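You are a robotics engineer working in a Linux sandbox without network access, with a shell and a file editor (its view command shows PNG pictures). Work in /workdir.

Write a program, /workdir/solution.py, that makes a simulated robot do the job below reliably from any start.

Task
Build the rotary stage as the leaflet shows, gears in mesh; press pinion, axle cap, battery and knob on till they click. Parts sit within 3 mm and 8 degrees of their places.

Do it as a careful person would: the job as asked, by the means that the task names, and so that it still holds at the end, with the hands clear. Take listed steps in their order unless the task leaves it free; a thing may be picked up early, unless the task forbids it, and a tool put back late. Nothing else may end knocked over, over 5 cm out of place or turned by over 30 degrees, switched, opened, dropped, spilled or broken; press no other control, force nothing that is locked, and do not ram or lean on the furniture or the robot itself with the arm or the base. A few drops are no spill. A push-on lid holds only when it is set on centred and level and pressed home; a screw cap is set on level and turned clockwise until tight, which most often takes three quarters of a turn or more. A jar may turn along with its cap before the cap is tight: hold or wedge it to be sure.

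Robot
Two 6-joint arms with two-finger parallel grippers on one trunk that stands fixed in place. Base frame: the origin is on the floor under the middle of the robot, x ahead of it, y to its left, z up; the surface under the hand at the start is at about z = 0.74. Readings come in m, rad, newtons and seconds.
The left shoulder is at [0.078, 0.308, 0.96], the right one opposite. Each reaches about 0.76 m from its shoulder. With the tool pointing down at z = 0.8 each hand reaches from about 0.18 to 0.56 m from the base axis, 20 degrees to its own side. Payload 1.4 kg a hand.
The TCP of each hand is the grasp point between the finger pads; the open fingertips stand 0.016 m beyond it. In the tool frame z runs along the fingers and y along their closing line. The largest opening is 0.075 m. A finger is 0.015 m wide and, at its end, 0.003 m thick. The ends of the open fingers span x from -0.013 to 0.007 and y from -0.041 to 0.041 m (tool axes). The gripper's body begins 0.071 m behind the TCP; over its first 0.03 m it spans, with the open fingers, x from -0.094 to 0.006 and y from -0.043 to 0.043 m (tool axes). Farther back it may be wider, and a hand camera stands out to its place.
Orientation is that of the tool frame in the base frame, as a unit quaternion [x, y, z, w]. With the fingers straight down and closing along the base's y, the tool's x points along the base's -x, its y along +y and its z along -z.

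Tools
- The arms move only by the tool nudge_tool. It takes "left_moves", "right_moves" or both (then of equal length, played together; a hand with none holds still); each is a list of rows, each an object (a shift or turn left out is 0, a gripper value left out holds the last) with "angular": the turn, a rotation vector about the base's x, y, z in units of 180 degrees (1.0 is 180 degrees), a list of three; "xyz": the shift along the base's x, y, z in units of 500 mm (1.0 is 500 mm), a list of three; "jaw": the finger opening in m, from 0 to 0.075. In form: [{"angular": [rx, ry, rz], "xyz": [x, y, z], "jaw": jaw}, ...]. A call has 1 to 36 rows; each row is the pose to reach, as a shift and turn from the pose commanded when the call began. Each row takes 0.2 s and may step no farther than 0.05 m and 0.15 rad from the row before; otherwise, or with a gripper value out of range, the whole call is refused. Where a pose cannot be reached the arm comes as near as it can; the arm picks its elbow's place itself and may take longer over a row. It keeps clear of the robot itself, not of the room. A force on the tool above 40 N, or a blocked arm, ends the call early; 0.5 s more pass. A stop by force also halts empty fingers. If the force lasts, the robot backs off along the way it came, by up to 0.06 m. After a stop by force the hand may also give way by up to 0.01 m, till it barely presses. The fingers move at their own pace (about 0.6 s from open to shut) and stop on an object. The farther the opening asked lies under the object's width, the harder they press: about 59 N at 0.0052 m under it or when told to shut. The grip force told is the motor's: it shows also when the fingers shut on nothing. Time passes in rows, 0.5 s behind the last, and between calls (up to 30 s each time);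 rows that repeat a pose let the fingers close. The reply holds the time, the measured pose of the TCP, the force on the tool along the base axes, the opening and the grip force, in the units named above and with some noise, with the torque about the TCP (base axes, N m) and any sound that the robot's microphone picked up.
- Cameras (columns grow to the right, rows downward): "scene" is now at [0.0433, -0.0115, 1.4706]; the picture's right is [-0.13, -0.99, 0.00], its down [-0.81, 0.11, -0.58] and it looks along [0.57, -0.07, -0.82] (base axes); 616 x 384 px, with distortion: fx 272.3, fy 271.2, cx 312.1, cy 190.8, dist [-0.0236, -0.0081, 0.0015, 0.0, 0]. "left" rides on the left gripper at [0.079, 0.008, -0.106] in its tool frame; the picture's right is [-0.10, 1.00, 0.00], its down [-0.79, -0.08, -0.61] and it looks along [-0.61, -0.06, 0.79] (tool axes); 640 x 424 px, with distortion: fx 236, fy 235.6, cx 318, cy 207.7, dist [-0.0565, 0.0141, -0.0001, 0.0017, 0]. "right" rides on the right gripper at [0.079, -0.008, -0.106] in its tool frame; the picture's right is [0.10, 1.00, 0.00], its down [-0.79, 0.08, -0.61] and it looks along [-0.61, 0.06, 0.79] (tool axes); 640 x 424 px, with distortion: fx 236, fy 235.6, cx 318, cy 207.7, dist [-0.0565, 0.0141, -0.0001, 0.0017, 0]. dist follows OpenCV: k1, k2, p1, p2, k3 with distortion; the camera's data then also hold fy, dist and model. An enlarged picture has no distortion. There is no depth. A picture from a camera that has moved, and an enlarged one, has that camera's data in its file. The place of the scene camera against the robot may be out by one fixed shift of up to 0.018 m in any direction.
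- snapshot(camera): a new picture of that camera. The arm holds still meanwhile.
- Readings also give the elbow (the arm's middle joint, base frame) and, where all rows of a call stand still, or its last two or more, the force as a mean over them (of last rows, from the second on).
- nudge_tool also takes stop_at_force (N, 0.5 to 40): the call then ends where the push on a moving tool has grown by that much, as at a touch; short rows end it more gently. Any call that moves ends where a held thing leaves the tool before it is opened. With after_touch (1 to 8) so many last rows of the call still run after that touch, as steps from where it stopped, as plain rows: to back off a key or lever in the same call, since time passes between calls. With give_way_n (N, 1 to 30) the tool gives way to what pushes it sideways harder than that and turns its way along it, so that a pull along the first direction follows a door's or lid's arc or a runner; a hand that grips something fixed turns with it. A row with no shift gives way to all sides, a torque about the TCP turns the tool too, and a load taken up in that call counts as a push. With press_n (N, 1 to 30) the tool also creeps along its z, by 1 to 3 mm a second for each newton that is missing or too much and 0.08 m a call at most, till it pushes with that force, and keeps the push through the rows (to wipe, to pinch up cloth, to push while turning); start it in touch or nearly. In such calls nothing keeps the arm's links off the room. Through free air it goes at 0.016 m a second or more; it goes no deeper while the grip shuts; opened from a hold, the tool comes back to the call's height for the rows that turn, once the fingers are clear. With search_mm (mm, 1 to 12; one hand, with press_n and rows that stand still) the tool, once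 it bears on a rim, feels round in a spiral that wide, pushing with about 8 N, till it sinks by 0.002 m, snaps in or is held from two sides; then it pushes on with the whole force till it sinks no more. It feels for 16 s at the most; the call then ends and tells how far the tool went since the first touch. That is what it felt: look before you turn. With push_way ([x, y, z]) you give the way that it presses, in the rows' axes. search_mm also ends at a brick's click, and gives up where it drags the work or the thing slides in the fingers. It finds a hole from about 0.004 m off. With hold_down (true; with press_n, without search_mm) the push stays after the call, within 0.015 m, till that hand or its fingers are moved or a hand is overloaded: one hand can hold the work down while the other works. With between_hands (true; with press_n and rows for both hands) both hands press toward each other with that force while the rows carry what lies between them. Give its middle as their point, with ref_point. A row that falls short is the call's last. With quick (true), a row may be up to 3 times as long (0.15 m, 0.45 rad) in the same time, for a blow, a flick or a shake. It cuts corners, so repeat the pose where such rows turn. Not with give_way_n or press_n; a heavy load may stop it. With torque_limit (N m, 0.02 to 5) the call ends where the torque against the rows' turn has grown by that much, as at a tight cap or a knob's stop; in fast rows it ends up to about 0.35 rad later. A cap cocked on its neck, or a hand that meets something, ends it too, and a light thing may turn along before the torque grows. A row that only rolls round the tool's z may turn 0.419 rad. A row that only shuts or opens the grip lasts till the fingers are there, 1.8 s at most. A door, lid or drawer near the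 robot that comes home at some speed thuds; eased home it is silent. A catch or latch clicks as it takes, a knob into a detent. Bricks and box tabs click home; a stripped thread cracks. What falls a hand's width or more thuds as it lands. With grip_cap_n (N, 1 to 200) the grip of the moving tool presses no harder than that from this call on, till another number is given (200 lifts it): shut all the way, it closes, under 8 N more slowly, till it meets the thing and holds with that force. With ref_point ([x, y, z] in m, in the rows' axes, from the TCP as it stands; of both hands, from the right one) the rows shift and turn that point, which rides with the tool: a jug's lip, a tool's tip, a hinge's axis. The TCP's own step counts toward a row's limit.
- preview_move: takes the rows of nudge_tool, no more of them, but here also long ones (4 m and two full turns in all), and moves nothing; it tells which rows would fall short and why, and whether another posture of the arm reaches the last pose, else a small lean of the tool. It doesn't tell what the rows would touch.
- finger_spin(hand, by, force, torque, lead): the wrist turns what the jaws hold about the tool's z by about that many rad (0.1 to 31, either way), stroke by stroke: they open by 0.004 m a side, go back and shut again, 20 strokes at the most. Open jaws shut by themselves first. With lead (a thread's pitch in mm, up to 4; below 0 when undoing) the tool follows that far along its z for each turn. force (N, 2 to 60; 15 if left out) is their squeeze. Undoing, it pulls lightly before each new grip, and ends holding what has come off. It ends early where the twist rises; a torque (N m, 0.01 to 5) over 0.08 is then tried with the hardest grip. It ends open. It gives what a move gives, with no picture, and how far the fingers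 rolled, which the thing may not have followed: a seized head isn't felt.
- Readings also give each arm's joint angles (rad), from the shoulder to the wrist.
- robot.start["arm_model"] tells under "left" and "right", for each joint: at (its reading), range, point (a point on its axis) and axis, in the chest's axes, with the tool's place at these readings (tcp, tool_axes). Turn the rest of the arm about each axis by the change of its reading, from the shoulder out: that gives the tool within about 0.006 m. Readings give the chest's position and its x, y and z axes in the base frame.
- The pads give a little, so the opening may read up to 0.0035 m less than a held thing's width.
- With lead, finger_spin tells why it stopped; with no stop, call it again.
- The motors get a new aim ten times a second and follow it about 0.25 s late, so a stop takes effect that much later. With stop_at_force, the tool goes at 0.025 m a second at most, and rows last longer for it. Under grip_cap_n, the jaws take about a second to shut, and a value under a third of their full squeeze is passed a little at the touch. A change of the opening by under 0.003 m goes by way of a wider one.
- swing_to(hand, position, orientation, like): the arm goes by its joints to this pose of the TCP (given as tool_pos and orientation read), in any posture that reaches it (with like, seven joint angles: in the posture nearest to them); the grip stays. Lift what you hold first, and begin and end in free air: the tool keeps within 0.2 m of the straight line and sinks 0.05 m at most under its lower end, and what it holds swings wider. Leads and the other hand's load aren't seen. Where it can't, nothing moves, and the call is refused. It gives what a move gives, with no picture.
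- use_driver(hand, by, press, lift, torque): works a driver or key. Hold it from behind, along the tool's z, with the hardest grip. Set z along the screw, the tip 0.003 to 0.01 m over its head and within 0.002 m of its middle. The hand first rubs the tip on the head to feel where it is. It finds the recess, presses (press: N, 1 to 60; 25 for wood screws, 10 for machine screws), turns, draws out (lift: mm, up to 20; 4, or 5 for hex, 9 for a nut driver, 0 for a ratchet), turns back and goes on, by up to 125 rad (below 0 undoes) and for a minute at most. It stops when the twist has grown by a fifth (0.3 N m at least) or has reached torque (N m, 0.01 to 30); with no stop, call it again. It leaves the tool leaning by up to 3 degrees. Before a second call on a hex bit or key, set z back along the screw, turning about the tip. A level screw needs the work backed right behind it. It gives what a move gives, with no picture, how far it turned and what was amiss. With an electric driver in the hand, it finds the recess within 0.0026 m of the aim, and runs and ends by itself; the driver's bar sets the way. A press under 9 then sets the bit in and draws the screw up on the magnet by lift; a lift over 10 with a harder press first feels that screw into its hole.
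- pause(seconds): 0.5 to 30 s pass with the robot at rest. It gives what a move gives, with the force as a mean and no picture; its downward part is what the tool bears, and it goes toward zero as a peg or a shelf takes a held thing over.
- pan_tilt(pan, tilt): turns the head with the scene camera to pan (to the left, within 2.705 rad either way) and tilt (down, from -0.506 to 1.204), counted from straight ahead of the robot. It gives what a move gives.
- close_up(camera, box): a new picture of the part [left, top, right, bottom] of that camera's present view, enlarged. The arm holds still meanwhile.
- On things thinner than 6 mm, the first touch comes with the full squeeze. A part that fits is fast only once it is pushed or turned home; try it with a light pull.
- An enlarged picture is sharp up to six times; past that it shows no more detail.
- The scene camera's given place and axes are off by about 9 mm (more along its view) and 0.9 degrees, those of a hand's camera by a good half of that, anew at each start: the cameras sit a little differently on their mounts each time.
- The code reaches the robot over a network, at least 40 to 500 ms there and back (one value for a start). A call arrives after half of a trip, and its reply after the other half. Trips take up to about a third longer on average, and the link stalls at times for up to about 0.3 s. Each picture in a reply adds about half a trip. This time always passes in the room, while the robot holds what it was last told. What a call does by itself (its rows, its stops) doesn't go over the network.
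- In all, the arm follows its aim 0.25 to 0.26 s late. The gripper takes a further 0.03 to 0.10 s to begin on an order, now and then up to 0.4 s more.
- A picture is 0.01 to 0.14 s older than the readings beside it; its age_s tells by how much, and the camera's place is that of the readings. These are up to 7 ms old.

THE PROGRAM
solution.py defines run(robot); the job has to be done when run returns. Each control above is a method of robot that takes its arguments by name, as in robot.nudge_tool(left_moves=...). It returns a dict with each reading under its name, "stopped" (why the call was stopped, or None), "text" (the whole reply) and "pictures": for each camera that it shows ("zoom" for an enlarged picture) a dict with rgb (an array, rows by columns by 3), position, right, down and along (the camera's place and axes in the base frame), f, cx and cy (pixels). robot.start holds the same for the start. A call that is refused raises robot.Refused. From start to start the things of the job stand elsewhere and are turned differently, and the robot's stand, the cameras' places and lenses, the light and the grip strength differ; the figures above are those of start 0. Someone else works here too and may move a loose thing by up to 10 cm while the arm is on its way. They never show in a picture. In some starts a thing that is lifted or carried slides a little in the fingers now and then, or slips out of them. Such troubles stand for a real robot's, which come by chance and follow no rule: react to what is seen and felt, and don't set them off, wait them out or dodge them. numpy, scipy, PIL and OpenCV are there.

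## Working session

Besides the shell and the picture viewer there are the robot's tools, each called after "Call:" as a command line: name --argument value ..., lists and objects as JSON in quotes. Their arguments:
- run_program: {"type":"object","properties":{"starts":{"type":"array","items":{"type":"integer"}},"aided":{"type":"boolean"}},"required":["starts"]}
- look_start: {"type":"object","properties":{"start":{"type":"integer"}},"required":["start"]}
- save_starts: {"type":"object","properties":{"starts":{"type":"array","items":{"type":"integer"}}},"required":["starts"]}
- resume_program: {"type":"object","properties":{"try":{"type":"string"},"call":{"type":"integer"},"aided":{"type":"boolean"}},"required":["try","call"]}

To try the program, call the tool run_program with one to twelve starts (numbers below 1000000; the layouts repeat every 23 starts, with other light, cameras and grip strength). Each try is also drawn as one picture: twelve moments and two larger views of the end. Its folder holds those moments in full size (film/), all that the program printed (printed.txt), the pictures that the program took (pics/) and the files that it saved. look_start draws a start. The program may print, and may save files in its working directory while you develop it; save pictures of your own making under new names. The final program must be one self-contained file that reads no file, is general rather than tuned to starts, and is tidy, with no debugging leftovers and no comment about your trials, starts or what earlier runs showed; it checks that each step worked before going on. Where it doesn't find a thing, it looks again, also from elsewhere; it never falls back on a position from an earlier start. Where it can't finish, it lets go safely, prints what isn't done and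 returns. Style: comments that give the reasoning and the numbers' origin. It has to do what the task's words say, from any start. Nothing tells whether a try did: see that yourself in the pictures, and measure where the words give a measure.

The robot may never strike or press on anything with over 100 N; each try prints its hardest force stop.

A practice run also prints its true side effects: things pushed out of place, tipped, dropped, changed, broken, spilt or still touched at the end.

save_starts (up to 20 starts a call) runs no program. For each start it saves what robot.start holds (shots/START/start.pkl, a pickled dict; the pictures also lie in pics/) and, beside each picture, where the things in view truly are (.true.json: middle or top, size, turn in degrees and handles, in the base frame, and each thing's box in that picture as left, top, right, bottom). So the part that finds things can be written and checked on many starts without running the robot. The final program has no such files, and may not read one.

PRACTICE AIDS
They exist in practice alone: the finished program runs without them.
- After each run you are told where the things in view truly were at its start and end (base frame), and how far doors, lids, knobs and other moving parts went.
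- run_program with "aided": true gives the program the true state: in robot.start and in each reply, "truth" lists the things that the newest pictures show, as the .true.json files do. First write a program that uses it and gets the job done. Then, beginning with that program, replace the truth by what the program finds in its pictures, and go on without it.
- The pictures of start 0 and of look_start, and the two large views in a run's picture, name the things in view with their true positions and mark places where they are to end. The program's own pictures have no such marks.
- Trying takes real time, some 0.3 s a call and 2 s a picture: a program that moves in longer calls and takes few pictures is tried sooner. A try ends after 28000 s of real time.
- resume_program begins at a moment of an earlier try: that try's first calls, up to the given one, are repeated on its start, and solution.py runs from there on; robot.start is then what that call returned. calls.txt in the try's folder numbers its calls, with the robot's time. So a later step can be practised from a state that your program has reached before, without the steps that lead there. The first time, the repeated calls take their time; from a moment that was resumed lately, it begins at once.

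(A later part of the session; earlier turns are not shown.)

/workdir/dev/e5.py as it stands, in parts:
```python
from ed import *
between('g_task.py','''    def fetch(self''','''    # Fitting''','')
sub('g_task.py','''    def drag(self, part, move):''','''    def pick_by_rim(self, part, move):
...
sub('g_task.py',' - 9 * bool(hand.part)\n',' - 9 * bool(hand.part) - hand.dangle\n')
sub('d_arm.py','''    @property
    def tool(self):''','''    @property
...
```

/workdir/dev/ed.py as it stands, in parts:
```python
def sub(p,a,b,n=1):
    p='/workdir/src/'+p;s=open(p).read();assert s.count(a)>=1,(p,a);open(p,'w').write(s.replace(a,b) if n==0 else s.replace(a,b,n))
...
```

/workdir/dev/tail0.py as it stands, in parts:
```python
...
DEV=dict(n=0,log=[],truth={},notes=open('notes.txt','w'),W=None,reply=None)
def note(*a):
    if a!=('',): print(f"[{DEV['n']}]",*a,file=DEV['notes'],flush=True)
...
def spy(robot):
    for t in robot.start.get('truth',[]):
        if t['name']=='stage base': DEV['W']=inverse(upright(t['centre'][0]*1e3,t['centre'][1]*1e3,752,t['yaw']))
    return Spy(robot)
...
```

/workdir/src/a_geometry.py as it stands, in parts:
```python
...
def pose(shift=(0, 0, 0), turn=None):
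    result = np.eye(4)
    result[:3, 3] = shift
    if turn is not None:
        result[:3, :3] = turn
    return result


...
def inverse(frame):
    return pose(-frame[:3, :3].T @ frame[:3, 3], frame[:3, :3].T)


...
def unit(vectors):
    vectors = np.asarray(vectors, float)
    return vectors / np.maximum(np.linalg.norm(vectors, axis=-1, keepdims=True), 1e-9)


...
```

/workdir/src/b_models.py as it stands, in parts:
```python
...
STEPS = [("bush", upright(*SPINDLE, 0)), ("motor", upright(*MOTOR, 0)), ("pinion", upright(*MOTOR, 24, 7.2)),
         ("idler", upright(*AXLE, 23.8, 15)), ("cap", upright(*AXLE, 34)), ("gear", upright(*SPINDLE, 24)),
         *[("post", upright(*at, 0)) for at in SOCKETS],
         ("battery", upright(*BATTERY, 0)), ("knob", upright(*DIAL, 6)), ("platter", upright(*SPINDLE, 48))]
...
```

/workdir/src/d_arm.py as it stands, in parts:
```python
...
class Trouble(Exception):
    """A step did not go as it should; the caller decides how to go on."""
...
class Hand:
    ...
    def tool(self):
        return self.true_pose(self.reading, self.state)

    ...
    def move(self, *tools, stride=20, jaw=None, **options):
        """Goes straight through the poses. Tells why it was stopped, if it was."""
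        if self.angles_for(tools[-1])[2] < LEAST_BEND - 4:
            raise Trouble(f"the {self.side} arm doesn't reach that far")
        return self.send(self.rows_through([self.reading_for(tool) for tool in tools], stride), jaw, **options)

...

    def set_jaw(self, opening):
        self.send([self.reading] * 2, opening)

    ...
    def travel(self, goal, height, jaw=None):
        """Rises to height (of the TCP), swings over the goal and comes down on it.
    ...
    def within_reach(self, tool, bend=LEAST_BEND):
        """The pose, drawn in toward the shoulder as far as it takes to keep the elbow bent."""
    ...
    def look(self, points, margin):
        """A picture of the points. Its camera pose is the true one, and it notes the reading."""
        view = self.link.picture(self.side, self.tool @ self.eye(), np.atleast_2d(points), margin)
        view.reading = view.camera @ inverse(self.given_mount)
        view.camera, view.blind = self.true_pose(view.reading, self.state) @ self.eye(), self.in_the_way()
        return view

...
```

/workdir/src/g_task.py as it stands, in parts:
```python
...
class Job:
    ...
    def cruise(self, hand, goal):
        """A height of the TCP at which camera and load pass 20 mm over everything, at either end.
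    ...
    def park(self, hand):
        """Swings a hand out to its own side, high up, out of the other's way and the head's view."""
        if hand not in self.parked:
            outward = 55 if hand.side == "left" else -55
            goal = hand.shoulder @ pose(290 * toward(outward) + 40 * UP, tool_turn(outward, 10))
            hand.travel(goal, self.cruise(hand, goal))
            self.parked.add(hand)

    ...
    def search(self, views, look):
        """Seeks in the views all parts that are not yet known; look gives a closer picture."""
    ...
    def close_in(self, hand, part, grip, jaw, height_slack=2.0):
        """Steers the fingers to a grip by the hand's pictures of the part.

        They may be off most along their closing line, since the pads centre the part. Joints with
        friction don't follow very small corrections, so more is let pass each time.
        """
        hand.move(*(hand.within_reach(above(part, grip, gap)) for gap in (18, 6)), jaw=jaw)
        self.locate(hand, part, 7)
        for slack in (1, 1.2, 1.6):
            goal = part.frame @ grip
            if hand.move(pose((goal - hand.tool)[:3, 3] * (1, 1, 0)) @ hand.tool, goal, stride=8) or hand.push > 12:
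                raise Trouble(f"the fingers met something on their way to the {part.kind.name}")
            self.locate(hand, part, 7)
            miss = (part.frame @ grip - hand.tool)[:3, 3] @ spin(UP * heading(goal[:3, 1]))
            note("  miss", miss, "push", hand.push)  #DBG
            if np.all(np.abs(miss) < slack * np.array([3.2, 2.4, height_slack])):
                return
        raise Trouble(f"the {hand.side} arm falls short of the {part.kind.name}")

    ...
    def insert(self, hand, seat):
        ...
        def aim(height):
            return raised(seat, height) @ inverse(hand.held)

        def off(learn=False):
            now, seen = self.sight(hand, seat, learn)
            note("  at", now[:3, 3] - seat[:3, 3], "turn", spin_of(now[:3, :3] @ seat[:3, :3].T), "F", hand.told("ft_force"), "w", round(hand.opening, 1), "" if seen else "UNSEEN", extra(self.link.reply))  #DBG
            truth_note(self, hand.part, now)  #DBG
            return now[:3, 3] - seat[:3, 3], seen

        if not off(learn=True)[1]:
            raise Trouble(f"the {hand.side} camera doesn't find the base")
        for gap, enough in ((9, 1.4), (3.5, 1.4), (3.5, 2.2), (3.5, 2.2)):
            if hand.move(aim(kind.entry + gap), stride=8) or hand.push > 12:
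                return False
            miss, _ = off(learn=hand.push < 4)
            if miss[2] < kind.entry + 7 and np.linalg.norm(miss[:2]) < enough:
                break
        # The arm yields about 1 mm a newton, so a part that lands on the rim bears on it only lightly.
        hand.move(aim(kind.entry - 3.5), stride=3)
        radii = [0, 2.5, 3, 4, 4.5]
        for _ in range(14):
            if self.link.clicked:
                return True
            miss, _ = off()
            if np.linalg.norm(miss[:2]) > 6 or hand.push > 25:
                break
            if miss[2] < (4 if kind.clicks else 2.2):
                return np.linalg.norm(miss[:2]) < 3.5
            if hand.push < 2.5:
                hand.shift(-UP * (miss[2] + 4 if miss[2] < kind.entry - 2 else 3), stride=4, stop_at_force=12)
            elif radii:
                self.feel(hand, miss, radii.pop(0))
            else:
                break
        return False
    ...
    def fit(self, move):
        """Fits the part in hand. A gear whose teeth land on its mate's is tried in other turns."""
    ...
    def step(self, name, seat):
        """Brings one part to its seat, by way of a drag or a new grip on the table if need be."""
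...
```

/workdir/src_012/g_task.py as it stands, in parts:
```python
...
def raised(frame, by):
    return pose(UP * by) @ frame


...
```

Call:
run_program --starts '[90,87,81,85,77,94]' --aided true

```text
start 90: the program ran to its end; ended at 1068 s after 589 calls; force stops 0; side effects: none; picture: runs/031_start90/film.png
truly, at the start (base frame, m): roller post middle [0.533, 0.381, 0.764], turned 15.0 degrees; roller post middle [0.393, 0.218, 0.764], turned 124.0 degrees; roller post middle [0.444, -0.142, 0.764], turned 112.0 degrees; brass bush middle [0.477, 0.279, 0.752], turned -80.0 degrees; gear motor middle [0.53, -0.298, 0.756], turned -13.0 degrees; yellow idler gear middle [0.474, -0.211, 0.745], turned 86.0 degrees; blue drive gear middle [0.752, -0.172, 0.752], turned 12.0 degrees; stage platter middle [0.628, 0.236, 0.759], turned -75.0 degrees; red pinion middle [0.716, -0.009, 0.749], turned 112.0 degrees; axle cap middle [0.405, -0.22, 0.746], turned 156.0 degrees; stage battery middle [0.593, -0.365, 0.752], turned -95.0 degrees; speed knob middle [0.427, 0.133, 0.748], turned -130.0 degrees; platter rest middle [0.628, 0.236, 0.75], turned -85.0 degrees; stage base middle [0.568, -0.005, 0.767], turned -90.0 degrees; beech test block middle [0.463, -0.745, 0.757], turned -85.0 degrees
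truly, at the end (base frame, m): roller post middle [0.516, -0.052, 0.776], turned 15.0 degrees; roller post middle [0.544, 0.061, 0.776], turned 134.0 degrees; roller post middle [0.638, -0.011, 0.776], turned 163.0 degrees; brass bush middle [0.568, -0.005, 0.764], turned -100.0 degrees; gear motor middle [0.566, -0.067, 0.768], turned -90.0 degrees; yellow idler gear middle [0.595, -0.051, 0.781], turned 151.0 degrees; blue drive gear middle [0.568, -0.005, 0.788], turned -15.0 degrees; stage platter middle [0.569, -0.005, 0.799], turned -90.0 degrees; axle cap middle [0.595, -0.052, 0.792], turned -131.0 degrees; stage battery middle [0.494, 0.023, 0.764], turned -90.0 degrees; speed knob middle [0.489, -0.084, 0.767], turned 160.0 degrees; beech test block middle [0.463, -0.745, 0.757], turned -85.0 degrees; bouillon box middle [0.563, -0.745, 0.756], turned -96.0 degrees
the right camera doesn't show the cap where it was; looking again
the right arm falls short of the gear; looking again
the right arm was stopped on its way: stopped in row 20 (right hand): the held thing left the tool; the commanded pose is now the measured one; looking again
The rotary stage is built.

start 87: the program ran to its end; ended at 808 s after 490 calls; force stops 0; side effects: none; picture: runs/031_start87/film.png
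truly, at the start (base frame, m): roller post middle [0.475, 0.123, 0.764], turned -78.0 degrees; roller post middle [0.46, 0.049, 0.764], turned 103.0 degrees; roller post middle [0.47, -0.065, 0.764], turned 112.0 degrees; brass bush middle [0.482, 0.195, 0.752], turned -76.0 degrees; gear motor middle [0.572, -0.361, 0.756], turned -82.0 degrees; yellow idler gear middle [0.727, -0.357, 0.745], turned 172.0 degrees; blue drive gear middle [0.721, -0.223, 0.752], turned -180.0 degrees; stage platter middle [0.673, 0.17, 0.759], turned -80.0 degrees; red pinion middle [0.645, -0.413, 0.749], turned -140.0 degrees; axle cap middle [0.525, -0.264, 0.746], turned -165.0 degrees; stage battery middle [0.501, -0.343, 0.752], turned 12.0 degrees; speed knob middle [0.464, -0.235, 0.748], turned 26.0 degrees; beech test block middle [0.513, -0.795, 0.757], turned -85.0 degrees; stage base middle [0.618, -0.055, 0.767], turned -90.0 degrees; platter rest middle [0.673, 0.17, 0.75], turned -90.0 degrees; bouillon box middle [0.613, -0.795, 0.756], turned -96.0 degrees
truly, at the end (base frame, m): roller post middle [0.595, 0.011, 0.776], turned 3.0 degrees; roller post middle [0.566, -0.102, 0.776], turned 53.0 degrees; roller post middle [0.688, -0.061, 0.776], turned 23.0 degrees; brass bush middle [0.618, -0.055, 0.764], turned -106.0 degrees; gear motor middle [0.616, -0.118, 0.768], turned -90.0 degrees; yellow idler gear middle [0.645, -0.102, 0.781], turned 179.0 degrees; blue drive gear middle [0.618, -0.055, 0.788], turned 165.0 degrees; stage platter middle [0.618, -0.056, 0.799], turned -90.0 degrees; red pinion middle [0.616, -0.118, 0.785], turned -126.0 degrees; axle cap middle [0.645, -0.102, 0.792], turned -62.0 degrees; stage battery middle [0.544, -0.027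, 0.764], turned 90.0 degrees; speed knob middle [0.539, -0.134, 0.767], turned -81.0 degrees
The rotary stage is built.

start 81: the program ran to its end; ended at 874 s after 453 calls; force stops 0; side effects: none; picture: runs/031_start81/film.png
truly, at the start (base frame, m): roller post middle [0.313, 0.013, 0.764], turned -169.0 degrees; roller post middle [0.259, 0.094, 0.764], turned 124.0 degrees; roller post middle [0.341, -0.024, 0.764], turned 58.0 degrees; brass bush middle [0.491, 0.22, 0.752], turned 81.0 degrees; gear motor middle [0.604, -0.089, 0.756], turned -99.0 degrees; yellow idler gear middle [0.713, -0.204, 0.745], turned 106.0 degrees; blue drive gear middle [0.714, -0.007, 0.752], turned 10.0 degrees; stage platter middle [0.346, 0.259, 0.759], turned -36.0 degrees; red pinion middle [0.51, -0.173, 0.749], turned 17.0 degrees; axle cap middle [0.402, -0.101, 0.746], turned 24.0 degrees; stage battery middle [0.575, -0.273, 0.752], turned -22.0 degrees; speed knob middle [0.542, -0.12, 0.748], turned 83.0 degrees; platter rest middle [0.346, 0.259, 0.75], turned -46.0 degrees; stage base middle [0.476, 0.045, 0.767], turned -45.0 degrees
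truly, at the end (base frame, m): roller post middle [0.412, 0.074, 0.776], turned 111.0 degrees; roller post middle [0.53, 0.089, 0.776], turned -55.0 degrees; roller post middle [0.472, -0.025, 0.776], turned -83.0 degrees; brass bush middle [0.476, 0.045, 0.764], turned -109.0 degrees; gear motor middle [0.519, -0.001, 0.768], turned -45.0 degrees; yellow idler gear middle [0.528, 0.031, 0.781], turned 165.0 degrees; blue drive gear middle [0.476, 0.045, 0.788], turned -30.0 degrees; stage platter middle [0.476, 0.044, 0.799], turned 135.0 degrees; red pinion middle [0.519, -0.001, 0.785], turned -9.0 degrees; axle cap middle [0.528, 0.031, 0.792], turned 24.0 degrees; stage battery middle [0.404, 0.012, 0.764], turned -46.0 degrees; speed knob middle [0.476, -0.067, 0.767], turned 92.0 degrees; platter rest middle [0.346, 0.259, 0.75], turned -45.0 degrees
The rotary stage is built.

start 85: the program ran to its end; ended at 678 s after 414 calls; force stops 0; side effects: none; picture: runs/031_start85/film.png
truly, at the start (base frame, m): roller post middle [0.362, 0.188, 0.764], turned -1.0 degrees; roller post middle [0.371, 0.259, 0.764], turned -26.0 degrees; roller post middle [0.449, 0.51, 0.764], turned -85.0 degrees; brass bush middle [0.478, 0.434, 0.752], turned -91.0 degrees; gear motor middle [0.531, -0.011, 0.756], turned -73.0 degrees; yellow idler gear middle [0.669, 0.114, 0.745], turned -23.0 degrees; blue drive gear middle [0.63, -0.026, 0.752], turned -174.0 degrees; stage platter middle [0.607, 0.369, 0.759], turned -83.0 degrees; red pinion middle [0.444, -0.174, 0.749], turned -97.0 degrees; axle cap middle [0.391, -0.15, 0.746], turned 135.0 degrees; stage battery middle [0.451, -0.029, 0.752], turned 126.0 degrees; speed knob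 middle [0.589, -0.172, 0.748], turned -104.0 degrees; stage base middle [0.518, 0.145, 0.767], turned -90.0 degrees; platter rest middle [0.607, 0.369, 0.75], turned -93.0 degrees
truly, at the end (base frame, m): roller post middle [0.494, 0.211, 0.776], turned -101.0 degrees; roller post middle [0.466, 0.098, 0.776], turned 174.0 degrees; roller post middle [0.588, 0.139, 0.776], turned -115.0 degrees; brass bush middle [0.518, 0.145, 0.764], turned -68.0 degrees; gear motor middle [0.516, 0.083, 0.768], turned -90.0 degrees; yellow idler gear middle [0.546, 0.098, 0.781], turned 31.0 degrees; blue drive gear middle [0.518, 0.145, 0.788], turned -166.0 degrees; stage platter middle [0.518, 0.146, 0.799], turned -90.0 degrees; red pinion middle [0.516, 0.083, 0.785], turned -90.0 degrees; axle cap middle [0.545, 0.098, 0.792], turned 127.0 degrees; stage battery middle [0.444, 0.173, 0.764], turned 90.0 degrees; speed knob middle [0.439, 0.066, 0.767], turned -83.0 degrees; beech test block middle [0.413, -0.595, 0.757], turned -85.0 degrees; bouillon box middle [0.513, -0.595, 0.756], turned -96.0 degrees; brown carton left bottom flap middle [0.423, -0.795, 0.748], turned to 0.0 degrees (shut 90.0, open 0.0); brown carton front bottom flap middle [0.419, -0.83, 0.742], turned to 0.0 degrees (shut 90.0, open 0.0)
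truly, parts that move: brown carton left bottom flap turns from 90 (shut) to 0 (open) degrees: 0 at the start, 0 to 0 on the way, 0 at the end; brown carton front bottom flap turns from 90 (shut) to 0 (open) degrees: 0 at the start, 0 to 0 on the way, 0 at the end
The rotary stage is built.

start 77: the program ran to its end; ended at 773 s after 444 calls; force stops 0; side effects: none; picture: runs/031_start77/film.png
truly, at the start (base frame, m): roller post middle [0.335, 0.257, 0.764], turned -108.0 degrees; roller post middle [0.377, 0.455, 0.764], turned 177.0 degrees; roller post middle [0.408, 0.503, 0.764], turned 124.0 degrees; brass bush middle [0.31, 0.105, 0.752], turned 176.0 degrees; gear motor middle [0.625, 0.141, 0.756], turned 179.0 degrees; yellow idler gear middle [0.467, -0.028, 0.745], turned 171.0 degrees; blue drive gear middle [0.638, -0.171, 0.752], turned -161.0 degrees; stage platter middle [0.537, 0.464, 0.759], turned -101.0 degrees; red pinion middle [0.378, -0.05, 0.749], turned 121.0 degrees; axle cap middle [0.318, -0.168, 0.746], turned 23.0 degrees; stage battery middle [0.533, -0.079, 0.752], turned -90.0 degrees; speed knob middle [0.308, 0.164, 0.748], turned 113.0 degrees; stage base middle [0.468, 0.195, 0.767], turned -90.0 degrees
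truly, at the end (base frame, m): roller post middle [0.444, 0.261, 0.776], turned -157.0 degrees; roller post middle [0.416, 0.148, 0.776], turned 137.0 degrees; roller post middle [0.538, 0.189, 0.776], turned -115.0 degrees; brass bush middle [0.468, 0.195, 0.764], turned 124.0 degrees; gear motor middle [0.465, 0.132, 0.768], turned 90.0 degrees; yellow idler gear middle [0.495, 0.148, 0.781], turned 151.0 degrees; blue drive gear middle [0.468, 0.195, 0.788], turned -166.0 degrees; stage platter middle [0.469, 0.195, 0.799], turned -90.0 degrees; red pinion middle [0.465, 0.132, 0.785], turned 126.0 degrees; axle cap middle [0.495, 0.148, 0.792], turned 34.0 degrees; stage battery middle [0.394, 0.223, 0.764], turned -90.0 degrees; speed knob middle [0.389, 0.116, 0.767], turned 81.0 degrees; beech test block middle [0.363, -0.545, 0.757], turned -85.0 degrees; bouillon box middle [0.463, -0.545, 0.756], turned -96.0 degrees; brown carton left bottom flap middle [0.373, -0.745, 0.748], turned to 0.0 degrees (shut 90.0, open 0.0); brown carton front bottom flap middle [0.369, -0.78, 0.742], turned to 0.0 degrees (shut 90.0, open 0.0)
truly, parts that move: brown carton left bottom flap turns from 90 (shut) to 0 (open) degrees: 0 at the start, 0 to 0 on the way, 0 at the end; brown carton front bottom flap turns from 90 (shut) to 0 (open) degrees: 0 at the start, 0 to 0 on the way, 0 at the end
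The rotary stage is built.

start 94: the program ran to its end; ended at 761 s after 449 calls; force stops 0; side effects: none; picture: runs/031_start94/film.png
truly, at the start (base frame, m): roller post middle [0.284, 0.302, 0.764], turned -124.0 degrees; roller post middle [0.477, 0.398, 0.764], turned -80.0 degrees; roller post middle [0.382, 0.182, 0.764], turned 64.0 degrees; brass bush middle [0.369, 0.294, 0.752], turned 89.0 degrees; gear motor middle [0.322, 0.073, 0.756], turned 1.0 degrees; yellow idler gear middle [0.64, -0.387, 0.745], turned -28.0 degrees; blue drive gear middle [0.553, -0.188, 0.752], turned 53.0 degrees; stage platter middle [0.523, 0.222, 0.759], turned -98.0 degrees; red pinion middle [0.38, -0.212, 0.749], turned 106.0 degrees; axle cap middle [0.337, -0.078, 0.746], turned -145.0 degrees; stage battery middle [0.69, -0.292, 0.752], turned 109.0 degrees; speed knob middle [0.468, -0.225, 0.748], turned 99.0 degrees; stage base middle [0.468, -0.005, 0.767], turned -90.0 degrees; platter rest middle [0.523, 0.222, 0.75], turned -108.0 degrees
truly, at the end (base frame, m): roller post middle [0.416, -0.052, 0.776], turned 165.0 degrees; roller post middle [0.444, 0.061, 0.776], turned 131.0 degrees; roller post middle [0.538, -0.011, 0.776], turned -16.0 degrees; brass bush middle [0.468, -0.005, 0.764], turned -133.0 degrees; gear motor middle [0.466, -0.067, 0.768], turned -90.0 degrees; yellow idler gear middle [0.495, -0.051, 0.781], turned 0.0 degrees; blue drive gear middle [0.468, -0.005, 0.788], turned 74.0 degrees; stage platter middle [0.468, -0.004, 0.799], turned -90.0 degrees; red pinion middle [0.466, -0.067, 0.785], turned 53.0 degrees; axle cap middle [0.495, -0.052, 0.792], turned -105.0 degrees; stage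 battery middle [0.394, 0.023, 0.764], turned -90.0 degrees; speed knob middle [0.389, -0.084, 0.767], turned 109.0 degrees; beech test block middle [0.363, -0.745, 0.757], turned -85.0 degrees; bouillon box middle [0.463, -0.745, 0.756], turned -96.0 degrees
The rotary stage is built.
```

```bash
cd /workdir; python3 dev/summ.py 031
```

```text
== 031_start77 [444] The rotary stage is built.
      [29] bush left tilt 0 width 18 cost 0.6 sights 7
      [151] idler left tilt 10 width 40.8 cost 0.1 sights 7
      [349] battery right tilt 42 width 21 cost 1.2 sights 8
   END all seated phases [-7, -14, -1] base moved 0
== 031_start81 [453] The rotary stage is built.
   [85]    !! nudge_tool stopped in row 4 (right hand): the force on the tool changed by as much as was asked; the commanded pose now lies on the row's line, as far along as the tool got
      [96] pinion right tilt 20 width 34.8 cost 0.5 sights 7
   [155]    !! nudge_tool stopped in row 6 (right hand): the force on the tool changed by as much as was asked; the commanded pose now lies on the row's line, as far along as the tool got
      [132] idler right tilt 46 width 40.8 cost 2.2 sights 7
   [199] gear right tilt 52 width 0 cost 6.7 goal [-28.4 -74.8  -0. ] grip [ -4.6 -11.4  29. ] angles [  19.7   78.8   35.    12.8    5.4 -102.8]
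   [392]   locate knob 0.61 moved [-1.2 -4.3  0.6] yaw 0.0 lean 0
   END all seated phases [-7, -15, 0] base moved 0
== 031_start85 [414] The rotary stage is built.
   [128] idler left tilt 42 width 40.8 cost 4.4 goal [46.9 27.1 23.8] lean 0 angles [-12.7  78.7  22.   43.9 -17.7 -18.2]
   [131] idler left tilt 46 width 40.8 cost 6.1 goal [46.9 27.1 23.8] lean 0 angles [-12.6  75.5  30.7  34.3 -19.  -17. ]
      [254] post left tilt 0 width 20 cost 0.0 sights 7
      [289] post left tilt 0 width 20 cost 0.0 sights 7
   END all seated phases [-7, -14, -1] base moved 0
== 031_start87 [490] The rotary stage is built.
   [51]    !! nudge_tool stopped in row 10 (right hand): the force on the tool changed by as much as was asked; the commanded pose now lies on the row's line, as far along as the tool got
   [86]    !! nudge_tool stopped in row 4 (right hand): the held thing left the tool; the commanded pose is now the measured one
      [157] cap right tilt 38 width 16 cost 1.5 sights 26
   [303]   at [-0.2  1.7 -2.5] turn [-0.1  0.1  0.1] F [2.1 0.3 4. ] w 18.5 UNSEEN 
      [274] post right tilt 46 width 20 cost 2.2 sights 9
   [340]    !! nudge_tool stopped in row 4 (left hand): the force on the tool changed by as much as was asked; the commanded pose now lies on the row's line, as far along as the tool got
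      [314] post left tilt 33 width 20 cost 0.8 sights 8
      [351] post right tilt 20 width 20 cost 0.3 sights 8
      [388] battery right tilt 33 width 21 cost 0.8 sights 9
   END all seated phases [-7, 14, 0] base moved 0
== 031_start90 [589] The rotary stage is built.
   [96] pinion left tilt 52 width 0 cost 16.5 goal [ 45.4 -21.   -0. ] grip [-15.1  -2.4  21. ] angles [-21.2  84.3  22.8  17.9  -1.2  89.5]
   [112] pinion right tilt 45 width 0 cost 7.0 goal [ 94.3 -11.7  -0. ] grip [-16.6 -12.2  21.8] angles [ 19.1  77.3  32.3  22.7   2.3 -84.6]
   [128] pinion right tilt 42 width 34.8 cost 4.7 goal [62.5 -2.2 24. ] lean 0 angles [19.2 78.7 21.9 35.  -5.9 -3.4]
   [131] pinion right tilt 50 width 34.8 cost 4.7 goal [62.5 -2.2 24. ] lean 0 angles [13.  76.7 29.  26.9 24.6 25.8]
   [197]   locate cap 0.00 moved [0. 0. 0.] yaw 0.0 lean 0
   [197] TROUBLE the right camera doesn't show the cap where it was 
      [207] cap right tilt 33 width 16 cost 1.3 sights 8
   [247] gear right tilt 53 width 32 cost 3.8 goal [ 0.  0. 24.] lean 0 angles [11.  77.  29.7 17.5  0.4  3.2]
   [258] TROUBLE the right arm falls short of the gear 
   [266] gear right tilt 53 width 32 cost 5.5 goal [ 0.  0. 24.] lean 0 angles [11.  76.6 30.4 17.2  0.4  3.2]
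   [269] gear right tilt 53 width 32 cost 5.7 goal [ 0.  0. 24.] lean 0 angles [11.  76.6 30.4 17.2  0.2  3. ]
      [363] post left tilt 27 width 20 cost 0.5 sights 8
   [401] battery right tilt 30 width 0 cost 4.7 goal [  2.9 -34.9  -0. ] grip [-3.6 15.4 28.5] angles [-6.1 54.8 61.3 31.2 -0.1  3.6]
   [425]    !! nudge_tool stopped in row 20 (right hand): the held thing left the tool; the commanded pose is now the measured one
   [425] TROUBLE the right arm was stopped on its way: stopped in row 20 (right hand): the held thing left the tool; the commanded pose is now the measured one stopped in row 20 (right hand): t
   [434] battery right tilt 0 width 23.6 cost 7.9 goal [ 129.1 -139.8   -1.6] lean 90 angles [  1.1  59.5  50.5  67.2  -0.8 -72.4]
   [437] battery right tilt 0 width 23.6 cost 7.9 goal [ 129.1 -139.8   -1.6] lean 90 angles [  1.1  59.4  50.7  67.1  -0.8 -72.7]
   [466] battery right tilt 40 width 23.6 cost 5.3 goal [ 145.2 -144.1   25.5] lean 90 angles [ 46.7  54.1  80.8  55.  -39.1  72.5]
   [469] battery right tilt 40 width 23.6 cost 5.3 goal [ 145.2 -144.1   25.5] lean 90 angles [ 46.7  54.1  80.9  54.9 -39.1  72.6]
   END all seated phases [-7, -14, 0] base moved 0
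== 031_start94 [449] The rotary stage is built.
      [30] bush left tilt 0 width 18 cost 0.6 sights 8
   [156]    !! nudge_tool stopped in row 6 (right hand): the force on the tool changed by as much as was asked; the commanded pose now lies on the row's line, as far along as the tool got
      [167] cap right tilt 0 width 16 cost 0.6 sights 8
      [239] post left tilt 27 width 20 cost 0.5 sights 7
   [338] battery right tilt 38 width 0 cost 5.6 goal [   1.1 -125.    -0. ] grip [ 5.8 13.  28.8] angles [  4.9  68.2  47.1  26.8  -1.9 100.8]
      [417] platter left tilt 20 width 34.2 cost 0.3 sights 8
   END all seated phases [-8, -15, -1] base moved 0
```

```bash
cd /workdir; awk -F'[][]' '$2>=74 && $2<=92 || $2>=157 && $2<=235' runs/031_start87/notes.txt | grep -v "survey" | cut -c1-150
```

```text
[74]   at [-2.   0.6 37. ] turn [0.9 0.4 0.8] F [-1.1  0.   1.1] w 34.8  
[74]       truth-est [ 0.5 -0.4 -0. ] tilt 0 yaw 1.0
[76]   at [-0.2 -0.1 18.4] turn [-0.1  0.1 -0. ] F [-1.3 -0.6  1.2] w 34.8  
[76]       truth-est [-0.3  0.3 -0.4] tilt 1 yaw 0.0
[78]   at [ 0.4  0.9 13.7] turn [-0.   0.1 -0.1] F [-6.3 -1.3  1.3] w 34.8  
[78]       truth-est [ 0.1 -0.6 -0.7] tilt 1 yaw 0.0
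[80]   at [0.3 0.6 8.8] turn [ 0.1  0.3 -0.2] F [-0.2 -0.4  0.7] w 34.8  
[80]       truth-est [ 0.2 -0.4  0.2] tilt 1 yaw 0.0
[82]   at [0.1 0.9 0.7] turn [ 0.3  0.2 -0.2] F [-7.  -1.6  6.3] w 34.8  
[82]       truth-est [ 0.3 -0.7 -0.7] tilt 1 yaw 0.0
[86]    !! nudge_tool stopped in row 4 (right hand): the held thing left the tool; the commanded pose is now the measured one
[87]   inspect motor 0.83 179.0 [ 0.3  0.1 -0. ] [ 1.   0.1 -0.4]
[87]       truth-est [0.5 0.2 0. ] tilt 0 yaw 0.0
[157] cap right tilt 38 width 16 cost 1.5 goal [46.9 27.1 34. ] lean 0 angles [ 14.7  55.9  61.7  62.7 -38.5 -93. ]
[160]   locate cap 1.00 moved [ 2.2 -2.2  1.3] yaw -0.0 lean 0
[162]   locate cap 1.00 moved [-1.  -0.1  0.7] yaw -0.0 lean 1
[164]   locate cap 0.86 moved [-0.7  0.3  0.1] yaw -0.0 lean 0
[164]   miss [2.  1.4 0.6] push 1.4
[165]   gripped 14.9 41.4
[169]   load 0.89 slid [-0.9 -0.1 -0.8] turn [ 0.2 -0.2 -0.2] views 1
[170]   at [ 2.   1.4 33.1] turn [ 0.3  0.2 -0.7] F [-0.3 -0.1  1.4] w 14.9  
[170]       truth-est [-1.   1.5 -1.1] tilt 1 yaw 26.0
[172]   at [ 0.6  1.2 14.9] turn [-0.   0.2  0.2] F [-4.4 -1.  -0.3] w 14.9  
[172]       truth-est [-0.5  1.7 -0.9] tilt 1 yaw 27.0
[174]   at [ 0.6  1.  10.9] turn [-0.1  0.2  0.2] F [-2.2  0.1  0.6] w 14.9  
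[174]       truth-est [-0.5  1.9 -0.9] tilt 1 yaw 27.0
[176]   at [-1.2  6.3  9.2] turn [1.5 0.7 0.2] F [1.1 0.2 4.3] w 14.9  
[176]       truth-est [-0.7  1.6 -1.2] tilt 2 yaw 27.0
[179]   load 0.91 slid [-0.1  0.   0.2] turn [ 0.1 -0.1 -0.1] views 1
[180]   at [-1.4  1.5 29.7] turn [0.3 0.1 0.2] F [-1.8 -0.9 -1.1] w 14.9  
[180]       truth-est [-0.5  1.4 -1.7] tilt 1 yaw 27.0
[182]   at [ 1.2 -2.2 16.5] turn [-0.2 -0.   0.1] F [-0.7 -0.4 -0.1] w 14.9  
[182]       truth-est [-1.1  1.1 -1.5] tilt 1 yaw 27.0
[184]   at [ 1.1  0.9 11.3] turn [ 0.1 -0.2 -0.1] F [-5.4 -1.8  0.9] w 14.9  
[184]       truth-est [-1.   1.  -1.3] tilt 1 yaw 27.0
[186]   at [ 0.5  1.1 10.4] turn [ 0.2 -0.  -0.1] F [-5.2 -1.2  0.7] w 14.9  
[186]       truth-est [-0.4  1.8 -1.4] tilt 1 yaw 27.0
[188]   at [-1.3  6.6  8.9] turn [ 1.2  0.3 -0.1] F [-8.6 -2.5  6.5] w 14.9  
[188]       truth-est [-0.6  1.3 -0.9] tilt 2 yaw 27.0
[191]   load 0.89 slid [-0.1  0.   0.1] turn [ 0.1 -0.1 -0.1] views 1
[192]   at [ 0.5  1.6 30.5] turn [ 0.2  0.  -0.4] F [ 3.2  1.4 -0.2] w 14.9  
[192]       truth-est [-0.4  1.3 -1.5] tilt 1 yaw 27.0
[194]   at [ 1.4 -1.2 17.3] turn [-0.2 -0.1 -0.3] F [-3.5 -0.7  0.7] w 14.9  
[194]       truth-est [-1.3  1.1 -1.3] tilt 1 yaw 27.0
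[196]   at [-0.6  0.8 10.7] turn [ 0.2  0.3 -0. ] F [0.7 0.8 0. ] w 14.9  
[196]       truth-est [-0.4  1.1 -0.7] tilt 1 yaw 27.0
[198]   at [-2.2  6.   9. ] turn [ 1.   0.5 -0. ] F [-1.8 -1.4  3.9] w 14.9  
[198]       truth-est [-0.7  0.9 -1. ] tilt 2 yaw 27.0
[201]   load 0.89 slid [-0.  -0.   0.1] turn [ 0.  -0.1 -0. ] views 1
[202]   at [-0.3  0.2 27.1] turn [-0.1  0.1 -0. ] F [-0.6 -0.2 -1.9] w 14.9  
[202]       truth-est [-0.6  1.7 -1.1] tilt 1 yaw 27.0
[204]   at [-0.5  1.1 22.1] turn [-0.1  0.1 -0. ] F [-0.9  0.2  1.1] w 14.9  
[204]       truth-est [-0.4  0.8 -1.1] tilt 1 yaw 27.0
[206]   at [-0.1  0.6  9.1] turn [-0.1  0.1 -0. ] F [1.1 0.1 0.1] w 14.9  
[206]       truth-est [-0.8  1.3 -1.1] tilt 1 yaw 27.0
[208]   at [-1.4  6.3  9. ] turn [1.7 0.5 0.2] F [-5.3 -1.   4. ] w 14.9  
[208]       truth-est [-0.5  1.6 -1. ] tilt 2 yaw 27.0
[211]   load 0.89 slid [-0.1  0.   0.2] turn [ 0.1 -0.1 -0.1] views 1
[212]   at [ 0.   3.1 34. ] turn [ 0.7 -0.   0.1] F [-0.5  0.5  0.5] w 14.9  
[212]       truth-est [-1.   0.8 -1. ] tilt 1 yaw 27.0
[214]   at [ 1.7 -0.  16.6] turn [-0.2 -0.3  0.1] F [-3.5 -1.   0.5] w 14.9  
[214]       truth-est [-0.6  0.9 -0.6] tilt 0 yaw 27.0
[216]   at [ 0.3  1.4 10.4] turn [-0.   0.2 -0.2] F [0.1 1.3 1.2] w 14.9  
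[216]       truth-est [-0.2  1.5 -1.4] tilt 1 yaw 27.0
[218]   at [0.4 1.1 8.8] turn [ 0.4  0.4 -0.2] F [ 0.3 -0.5  1.9] w 14.9  
[218]       truth-est [-0.4  0.8 -0.8] tilt 1 yaw 27.0
[220]   at [-0.2  3.1  8.8] turn [ 0.7  0.4 -0.2] F [-0.5 -0.8  3.5] w 14.9  
[220]       truth-est [-0.7  0.8 -0.8] tilt 1 yaw 27.0
[222]   at [-0.8  4.8  8.8] turn [ 1.7  0.8 -0.2] F [3.8 1.6 5.2] w 14.9  
[222]       truth-est [-1.1  1.1 -0.8] tilt 2 yaw 27.0
[224]   at [ 0.8 -1.6  7.1] turn [ 1.4  0.3 -0.3] F [-4.4 -1.9  0.1] w 14.9  
[224]       truth-est [-0.7  1.5 -1.1] tilt 2 yaw 27.0
[226]   at [ 0.8 -1.7  5.6] turn [ 1.4  0.3 -0.3] F [ 1.5 -0.5  1.4] w 14.9  
[226]       truth-est [-0.7  0.6 -1.6] tilt 2 yaw 27.0
[228]   at [ 0.6 -1.4  2.5] turn [ 1.5  0.3 -0.3] F [-3.4 -1.8  2.9] w 14.9  
[228]       truth-est [-0.6  1.3 -1.5] tilt 2 yaw 27.0
[229]   press [-6.5 -1.4  5.8] 
[230]    !! nudge_tool heard: snap
[230]   press [-6.3 -2.5 10.3] heard: snap
[234]   inspect pinion 0.87 247.0 [0.1 0.6 0.3] [0.4 0.2 0.4]
[234]       truth-est [0.5 0.2 0. ] tilt 0 yaw -36.0
[234]   inspect idler 0.91 177.0 [-0.3  0.2  0.3] [ 0.2 -0.2 -1.1]
[234]       truth-est [-0.9 -0.1  0.2] tilt 0 yaw -91.0
[234]   inspect cap 0.86 60.0 [0.2 0.3 0.7] [-0.8 -0.2  0. ]
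[234]       truth-est [ 0.1 -0.1  0. ] tilt 0 yaw 28.0
```

```bash
cd /workdir; awk -F'[][]' '$2>=186 && $2<=210 || $2>=247 && $2<=280 || $2>=415 && $2<=510' runs/031_start90/notes.txt | grep -v "truth-est" | cut -c1-190
```

```text
[188]   inspect pinion 0.94 266.0 [-0.4  0.5  0.5] [0.3 0.  0.3]
[188]   inspect idler 0.92 238.0 [-0.4  0.2  0.5] [ 0.1 -0.2 -0.1]
[195] cap right tilt 33 width 16 cost 1.3 goal [46.9 27.1 34. ] lean 0 angles [ 18.8  22.3 125.8  -0.7 -15.6 -21.9]
[197]   locate cap 0.00 moved [0. 0. 0.] yaw 0.0 lean 0
[197] TROUBLE the right camera doesn't show the cap where it was 
[204]    postures [(0.48, 90), (0.99, 0), (1.1, 90), (0.79, 180)]
[204]   survey cap [ 290.5 -175.6   -4.2] yaw 53 lean 90
[204] cap right tilt 34 width 16 cost 2.3 goal [46.9 27.1 34. ] lean 0 angles [-10.1  67.2  52.3  88.8  13.8 -20.3]
[207]    postures [(0.03, 90), (1.0, 0), (0.0, 90), (0.8, 180)]
[207]   locate cap 1.00 moved [ 3.   1.3 -5.1] yaw -0.0 lean 0
[207] cap right tilt 33 width 16 cost 1.3 goal [46.9 27.1 34. ] lean 0 angles [ 11.2  25.4 117.2  22.4 -31.6 -64.9]
[210]   locate cap 1.00 moved [ 2.6  1.5 -0.2] yaw 0.0 lean 0
[247] gear right tilt 53 width 32 cost 3.8 goal [ 0.  0. 24.] lean 0 angles [11.  77.  29.7 17.5  0.4  3.2]
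[250]   locate gear 0.95 moved [0.6 0.8 0.5] yaw -3.4 lean 0
[252]   locate gear 0.83 moved [-0.6 -0.1  0.7] yaw -3.3 lean 0
[254]   locate gear 0.77 moved [0.4 0.2 0.6] yaw -3.4 lean 0
[254]   miss [-0.4 -0.6  2.4] push -1.5
[256]   locate gear 0.75 moved [ 0.6 -0.2 -1.1] yaw -3.4 lean 0
[256]   miss [-0.1  3.3 -4.6] push 1.1
[258]   locate gear 0.75 moved [-1.7 -0.5 -0.6] yaw -3.3 lean 0
[258]   miss [ 0.8  0.4 -3.3] push 0.0
[258] TROUBLE the right arm falls short of the gear 
[266]    postures [(1.01, 0), (0.97, 0)]
[266] gear right tilt 53 width 32 cost 5.5 goal [ 0.  0. 24.] lean 0 angles [11.  76.6 30.4 17.2  0.4  3.2]
[269]    postures [(0.98, 0), (0.95, 0)]
[269]   locate gear 0.98 moved [ 0.2  1.3 -0. ] yaw -3.4 lean 0
[269] gear right tilt 53 width 32 cost 5.7 goal [ 0.  0. 24.] lean 0 angles [11.  76.6 30.4 17.2  0.2  3. ]
[271]   locate gear 0.95 moved [-1.   1.3  1. ] yaw -3.3 lean 0
[273]   locate gear 0.89 moved [ 0.9 -0.3 -0.7] yaw -3.3 lean 0
[275]   locate gear 0.78 moved [-0.8  0.3  0. ] yaw -3.3 lean 0
[275]   miss [ 0.4 -0.7  0.9] push 1.5
[276]   gripped 30.8 58.4
[277]   mate off 0.5
[280]   load 0.77 slid [-1.1 -0.1  1. ] turn [-0.1 -0.7 -0.1] views 1
[416]   survey battery [363.2  -5.7 -12.5] yaw -4 lean 0
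[416] battery right tilt 27 width 21 cost 0.5 goal [-28. -74.   0.] lean 0 angles [ -2.5  62.8  42.8  72.4 -27.8 -89.1]
[418]   locate battery 0.98 moved [ 3.  -3.3  1. ] yaw -4.5 lean 0
[420]   locate battery 0.98 moved [ 1.2  0.  -0.2] yaw -4.6 lean 0
[422]   locate battery 0.93 moved [ 0.7 -0.1  0.9] yaw -4.6 lean 2
[422]   miss [-0.7 -0.5  0.1] push 0.2
[423]   gripped 20.3 57.6
[425]    !! nudge_tool stopped in row 20 (right hand): the held thing left the tool; the commanded pose is now the measured one
[425] TROUBLE the right arm was stopped on its way: stopped in row 20 (right hand): the held thing left the tool; the commanded pose is now the measured one stopped in row 20 (right hand): t
[434]    postures [(0.76, 92), (0.53, 1), (0.93, 88), (0.25, 91), (0.73, 179)]
[434]   survey battery [254.5 -37.1  -1.1] yaw -164 lean 90
[434] battery right tilt 0 width 23.6 cost 7.9 goal [ 129.1 -139.8   -1.6] lean 90 angles [  1.1  59.5  50.5  67.2  -0.8 -72.4]
[437]    postures [(1.0, 90), (0.62, 1), (0.97, 90), (0.5, 90), (0.62, 179)]
[437]   locate battery 1.00 moved [ 3.2 -1.5 -1.3] yaw -164.6 lean 90
[437] battery right tilt 0 width 23.6 cost 7.9 goal [ 129.1 -139.8   -1.6] lean 90 angles [  1.1  59.4  50.7  67.1  -0.8 -72.7]
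[439]   locate battery 0.97 moved [ 3.8 -1.3 -0.8] yaw -164.6 lean 90
[441]   locate battery 0.95 moved [ 0.4  0.2 -0.1] yaw -164.6 lean 90
[443]   locate battery 0.90 moved [-0.4  0.3 -0.2] yaw -164.6 lean 90
[443]   miss [-0.1  0.3  0.2] push 0.6
[444]   gripped 23.2 48.2
[449]   load 0.93 slid [-0.7 -0.   2.2] turn [-0.2 -0.9 -0.5] views 1
[466]    postures [(1.22, 90), (0.46, 1), (0.58, 90), (0.35, 90), (0.47, 179)]
[466]   survey battery [ 132.3 -137.6   -1.6] yaw 31 lean 90
[466] battery right tilt 40 width 23.6 cost 5.3 goal [ 145.2 -144.1   25.5] lean 90 angles [ 46.7  54.1  80.8  55.  -39.1  72.5]
[469]    postures [(1.0, 90), (0.58, 0), (0.97, 90), (0.74, 90), (0.58, 180)]
[469]   locate battery 1.00 moved [-3.7 -1.4 -0.8] yaw 30.7 lean 90
[469] battery right tilt 40 width 23.6 cost 5.3 goal [ 145.2 -144.1   25.5] lean 90 angles [ 46.7  54.1  80.9  54.9 -39.1  72.6]
[471]   locate battery 0.97 moved [-2.6 -1.  -0.8] yaw 30.5 lean 90
[473]   locate battery 0.86 moved [-2.9 -0.9  1.3] yaw 30.8 lean 90
[475]   locate battery 0.93 moved [ 0.6  0.5 -2.5] yaw 30.6 lean 90
[475]   miss [-0.2  0.5 -2.5] push 1.5
[477]   locate battery 0.92 moved [ 1.   0.1 -0.2] yaw 30.5 lean 90
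[477]   miss [0.8 1.3 0.5] push 1.6
[478]   gripped 23.5 48.3
[482]   load 0.93 slid [1.5 0.1 0.9] turn [-0.4  0.1  0.2] views 1
[495]    postures [(1.02, 90), (0.36, 0), (0.29, 90), (1.19, 90), (0.37, 180)]
[495]   survey battery [ 147.4 -143.    23.3] yaw -148 lean 90
[495] battery right tilt 44 width 21.0 cost 1.3 goal [-28. -74.   0.] lean 0 angles [ 48.9  53.6  79.6  59.3 -42.6  70. ]
[498]    postures [(0.93, 90), (0.31, 0), (0.3, 90), (0.9, 90), (0.31, 180)]
[498]   locate battery 0.93 moved [-3.1 -2.8  3. ] yaw 27.5 lean 90
[498] battery right tilt 44 width 21.0 cost 1.3 goal [-28. -74.   0.] lean 0 angles [ 48.7  54.4  77.4  62.1 -42.1  68. ]
[500]   locate battery 0.90 moved [-2.2 -2.7  0.8] yaw 26.1 lean 90
[502]   locate battery 0.87 moved [-2.1 -0.6 -0.8] yaw 29.0 lean 90
[504]   locate battery 0.90 moved [-0.3  0.2 -2.5] yaw -32.8 lean 90
[504]   miss [-0.5 -0.2 -3.1] push 1.6
[506]   locate battery 0.85 moved [0.4 0.1 0.1] yaw -54.6 lean 90
[506]   miss [0.4 0.3 0.6] push 2.7
[507]   gripped 20.0 58.3
```

```bash
cd /workdir/dev; cat > stat_miss.py <<'EOF'
import glob,re,sys,numpy as np
np.set_printoptions(precision=2,suppress=True)
first=[];second=[];third=[];at=[[],[],[],[]]
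for d in sum([glob.glob(f'/workdir/runs/{r}*') for r in sys.argv[1:]],[]):
    k=0;j=0
    for l in open(d+'/notes.txt'):
        if re.match(r'\[\d+\] \w+ (left|right) tilt',l): k=0
        if '  load' in l: j=0
        m=re.search(r'  miss \[(.*?)\]',l)
        if m: [first,second,third][min(k,2)].append([float(x) for x in m.group(1).split()]);k+=1
        m=re.search(r'  at \[(.*?)\]',l)
        if m:
            if j<3: at[j].append([float(x) for x in m.group(1).split()])
            j+=1
for a in (first,second,third):
    if a: a=np.array(a);print('miss',len(a),a.mean(0),a.std(0),np.abs(a).max(0))
for a in at[:3]: a=np.array(a);r=np.linalg.norm(a[:,:2],axis=1);print('at',len(a),a.mean(0)[:2],np.percentile(r,(50,80,95)))
EOF
python3 stat_miss.py 029 031
```

```text
miss 150 [-0.05  0.03  0.31] [0.91 1.04 1.35] [2.6 6.5 5.8]
miss 15 [ 0.35 -0.35 -0.12] [1.5  4.01 2.02] [ 4.8 14.6  4.6]
miss 5 [-0.64 -1.94  0.78] [1.25 3.02 2.7 ] [2.5 7.1 4.1]
at 146 [0.01 0.05] [2.7  3.92 5.63]
at 144 [0.25 0.17] [1.3 2.2 3.6]
at 144 [0.16 0.11] [1.12 1.72 2.83]
```

```bash
cd /workdir/dev; cat > /tmp/e3.py <<'EOF'
from ed import *
sub('d_arm.py','''    def set_jaw(self, opening):''','''    def lower_to(self, tool):
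        """Comes straight down from 8 mm above or more, so that each joint ends on the same side of its friction.

        Tells whether it met something.
        """
        return self.move(raised(tool, max(8, self.tool[2, 3] - tool[2, 3])), tool, stride=8) or self.push > 12

    def set_jaw(self, opening):''')
sub('g_task.py','''            if hand.move(pose((goal - hand.tool)[:3, 3] * (1, 1, 0)) @ hand.tool, goal, stride=8) or hand.push > 12:''','''            if hand.lower_to(goal):''')
sub('g_task.py','''            if hand.move(aim(kind.entry + gap), stride=8) or hand.push > 12:''','''            if hand.lower_to(aim(kind.entry + gap)):''')
sub('g_task.py','''            if np.linalg.norm(miss[:2]) > 6 or hand.push > 25:
                break
''','''            # On the rim, the wrist's yielding may take it 7 mm off. Lower down, it has gone beside its seat.
            if np.linalg.norm(miss[:2]) > (9 if miss[2] > kind.entry - 1 else 6) or hand.push > 25:
                break
''')
EOF
python3 - < /tmp/e3.py; cat > tail_drop.py <<'EOF'
# drop injection: the parts named are let fall once on the way to the seat; only the steps in ONLY are made
def _run(robot):
    robot=spy(robot);job=Job(robot);DEV['cap']=1200;fit=job.fit;left=dict(DROPS);rng=np.random.default_rng(int(1e4*robot.start['left_tool_pos'][0]))
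    def dropping(move):
        hand=move.hand;part=hand.part
        if left.get(part.kind.name):
            left[part.kind.name]-=1;start=hand.tool;share=rng.uniform(*SHARE)
            goal=raised(move.goal,part.kind.entry+22)@inverse(hand.held)
            mid=goal.copy();mid[:3,3]=start[:3,3]+share*(goal-start)[:3,3];mid[2,3]=job.cruise(hand,goal)
            hand.travel(hand.within_reach(mid,25),mid[2,3])
            hand.move(hand.within_reach(pose(25*unit((goal-start)[:3,3]*(1,1,0)))@hand.tool,25),stride=12,jaw=hand.width+12)
            note('DROPPED',part.kind.name,round(share,2),(hand.tool@hand.held)[:3,3])
            raise Trouble('dropped')
        return fit(move)
    job.fit=dropping
    for name,seat in STEPS:
        if name in ONLY: job.step(name,seat)
    print('done')
    for hand in job.hands: job.park(hand)
    job.head.look(np.zeros(3),200)
EOF
cat > /tmp/t.py <<'EOF'
ONLY=('bush','motor','pinion','idler','cap');DROPS=dict(bush=1,motor=1,pinion=1,idler=1,cap=1);SHARE=(0.3,0.95)
EOF
cd ..; dev/build.sh dev/tail_drop.py /tmp/t.py
```

```text
2062 solution.py
```

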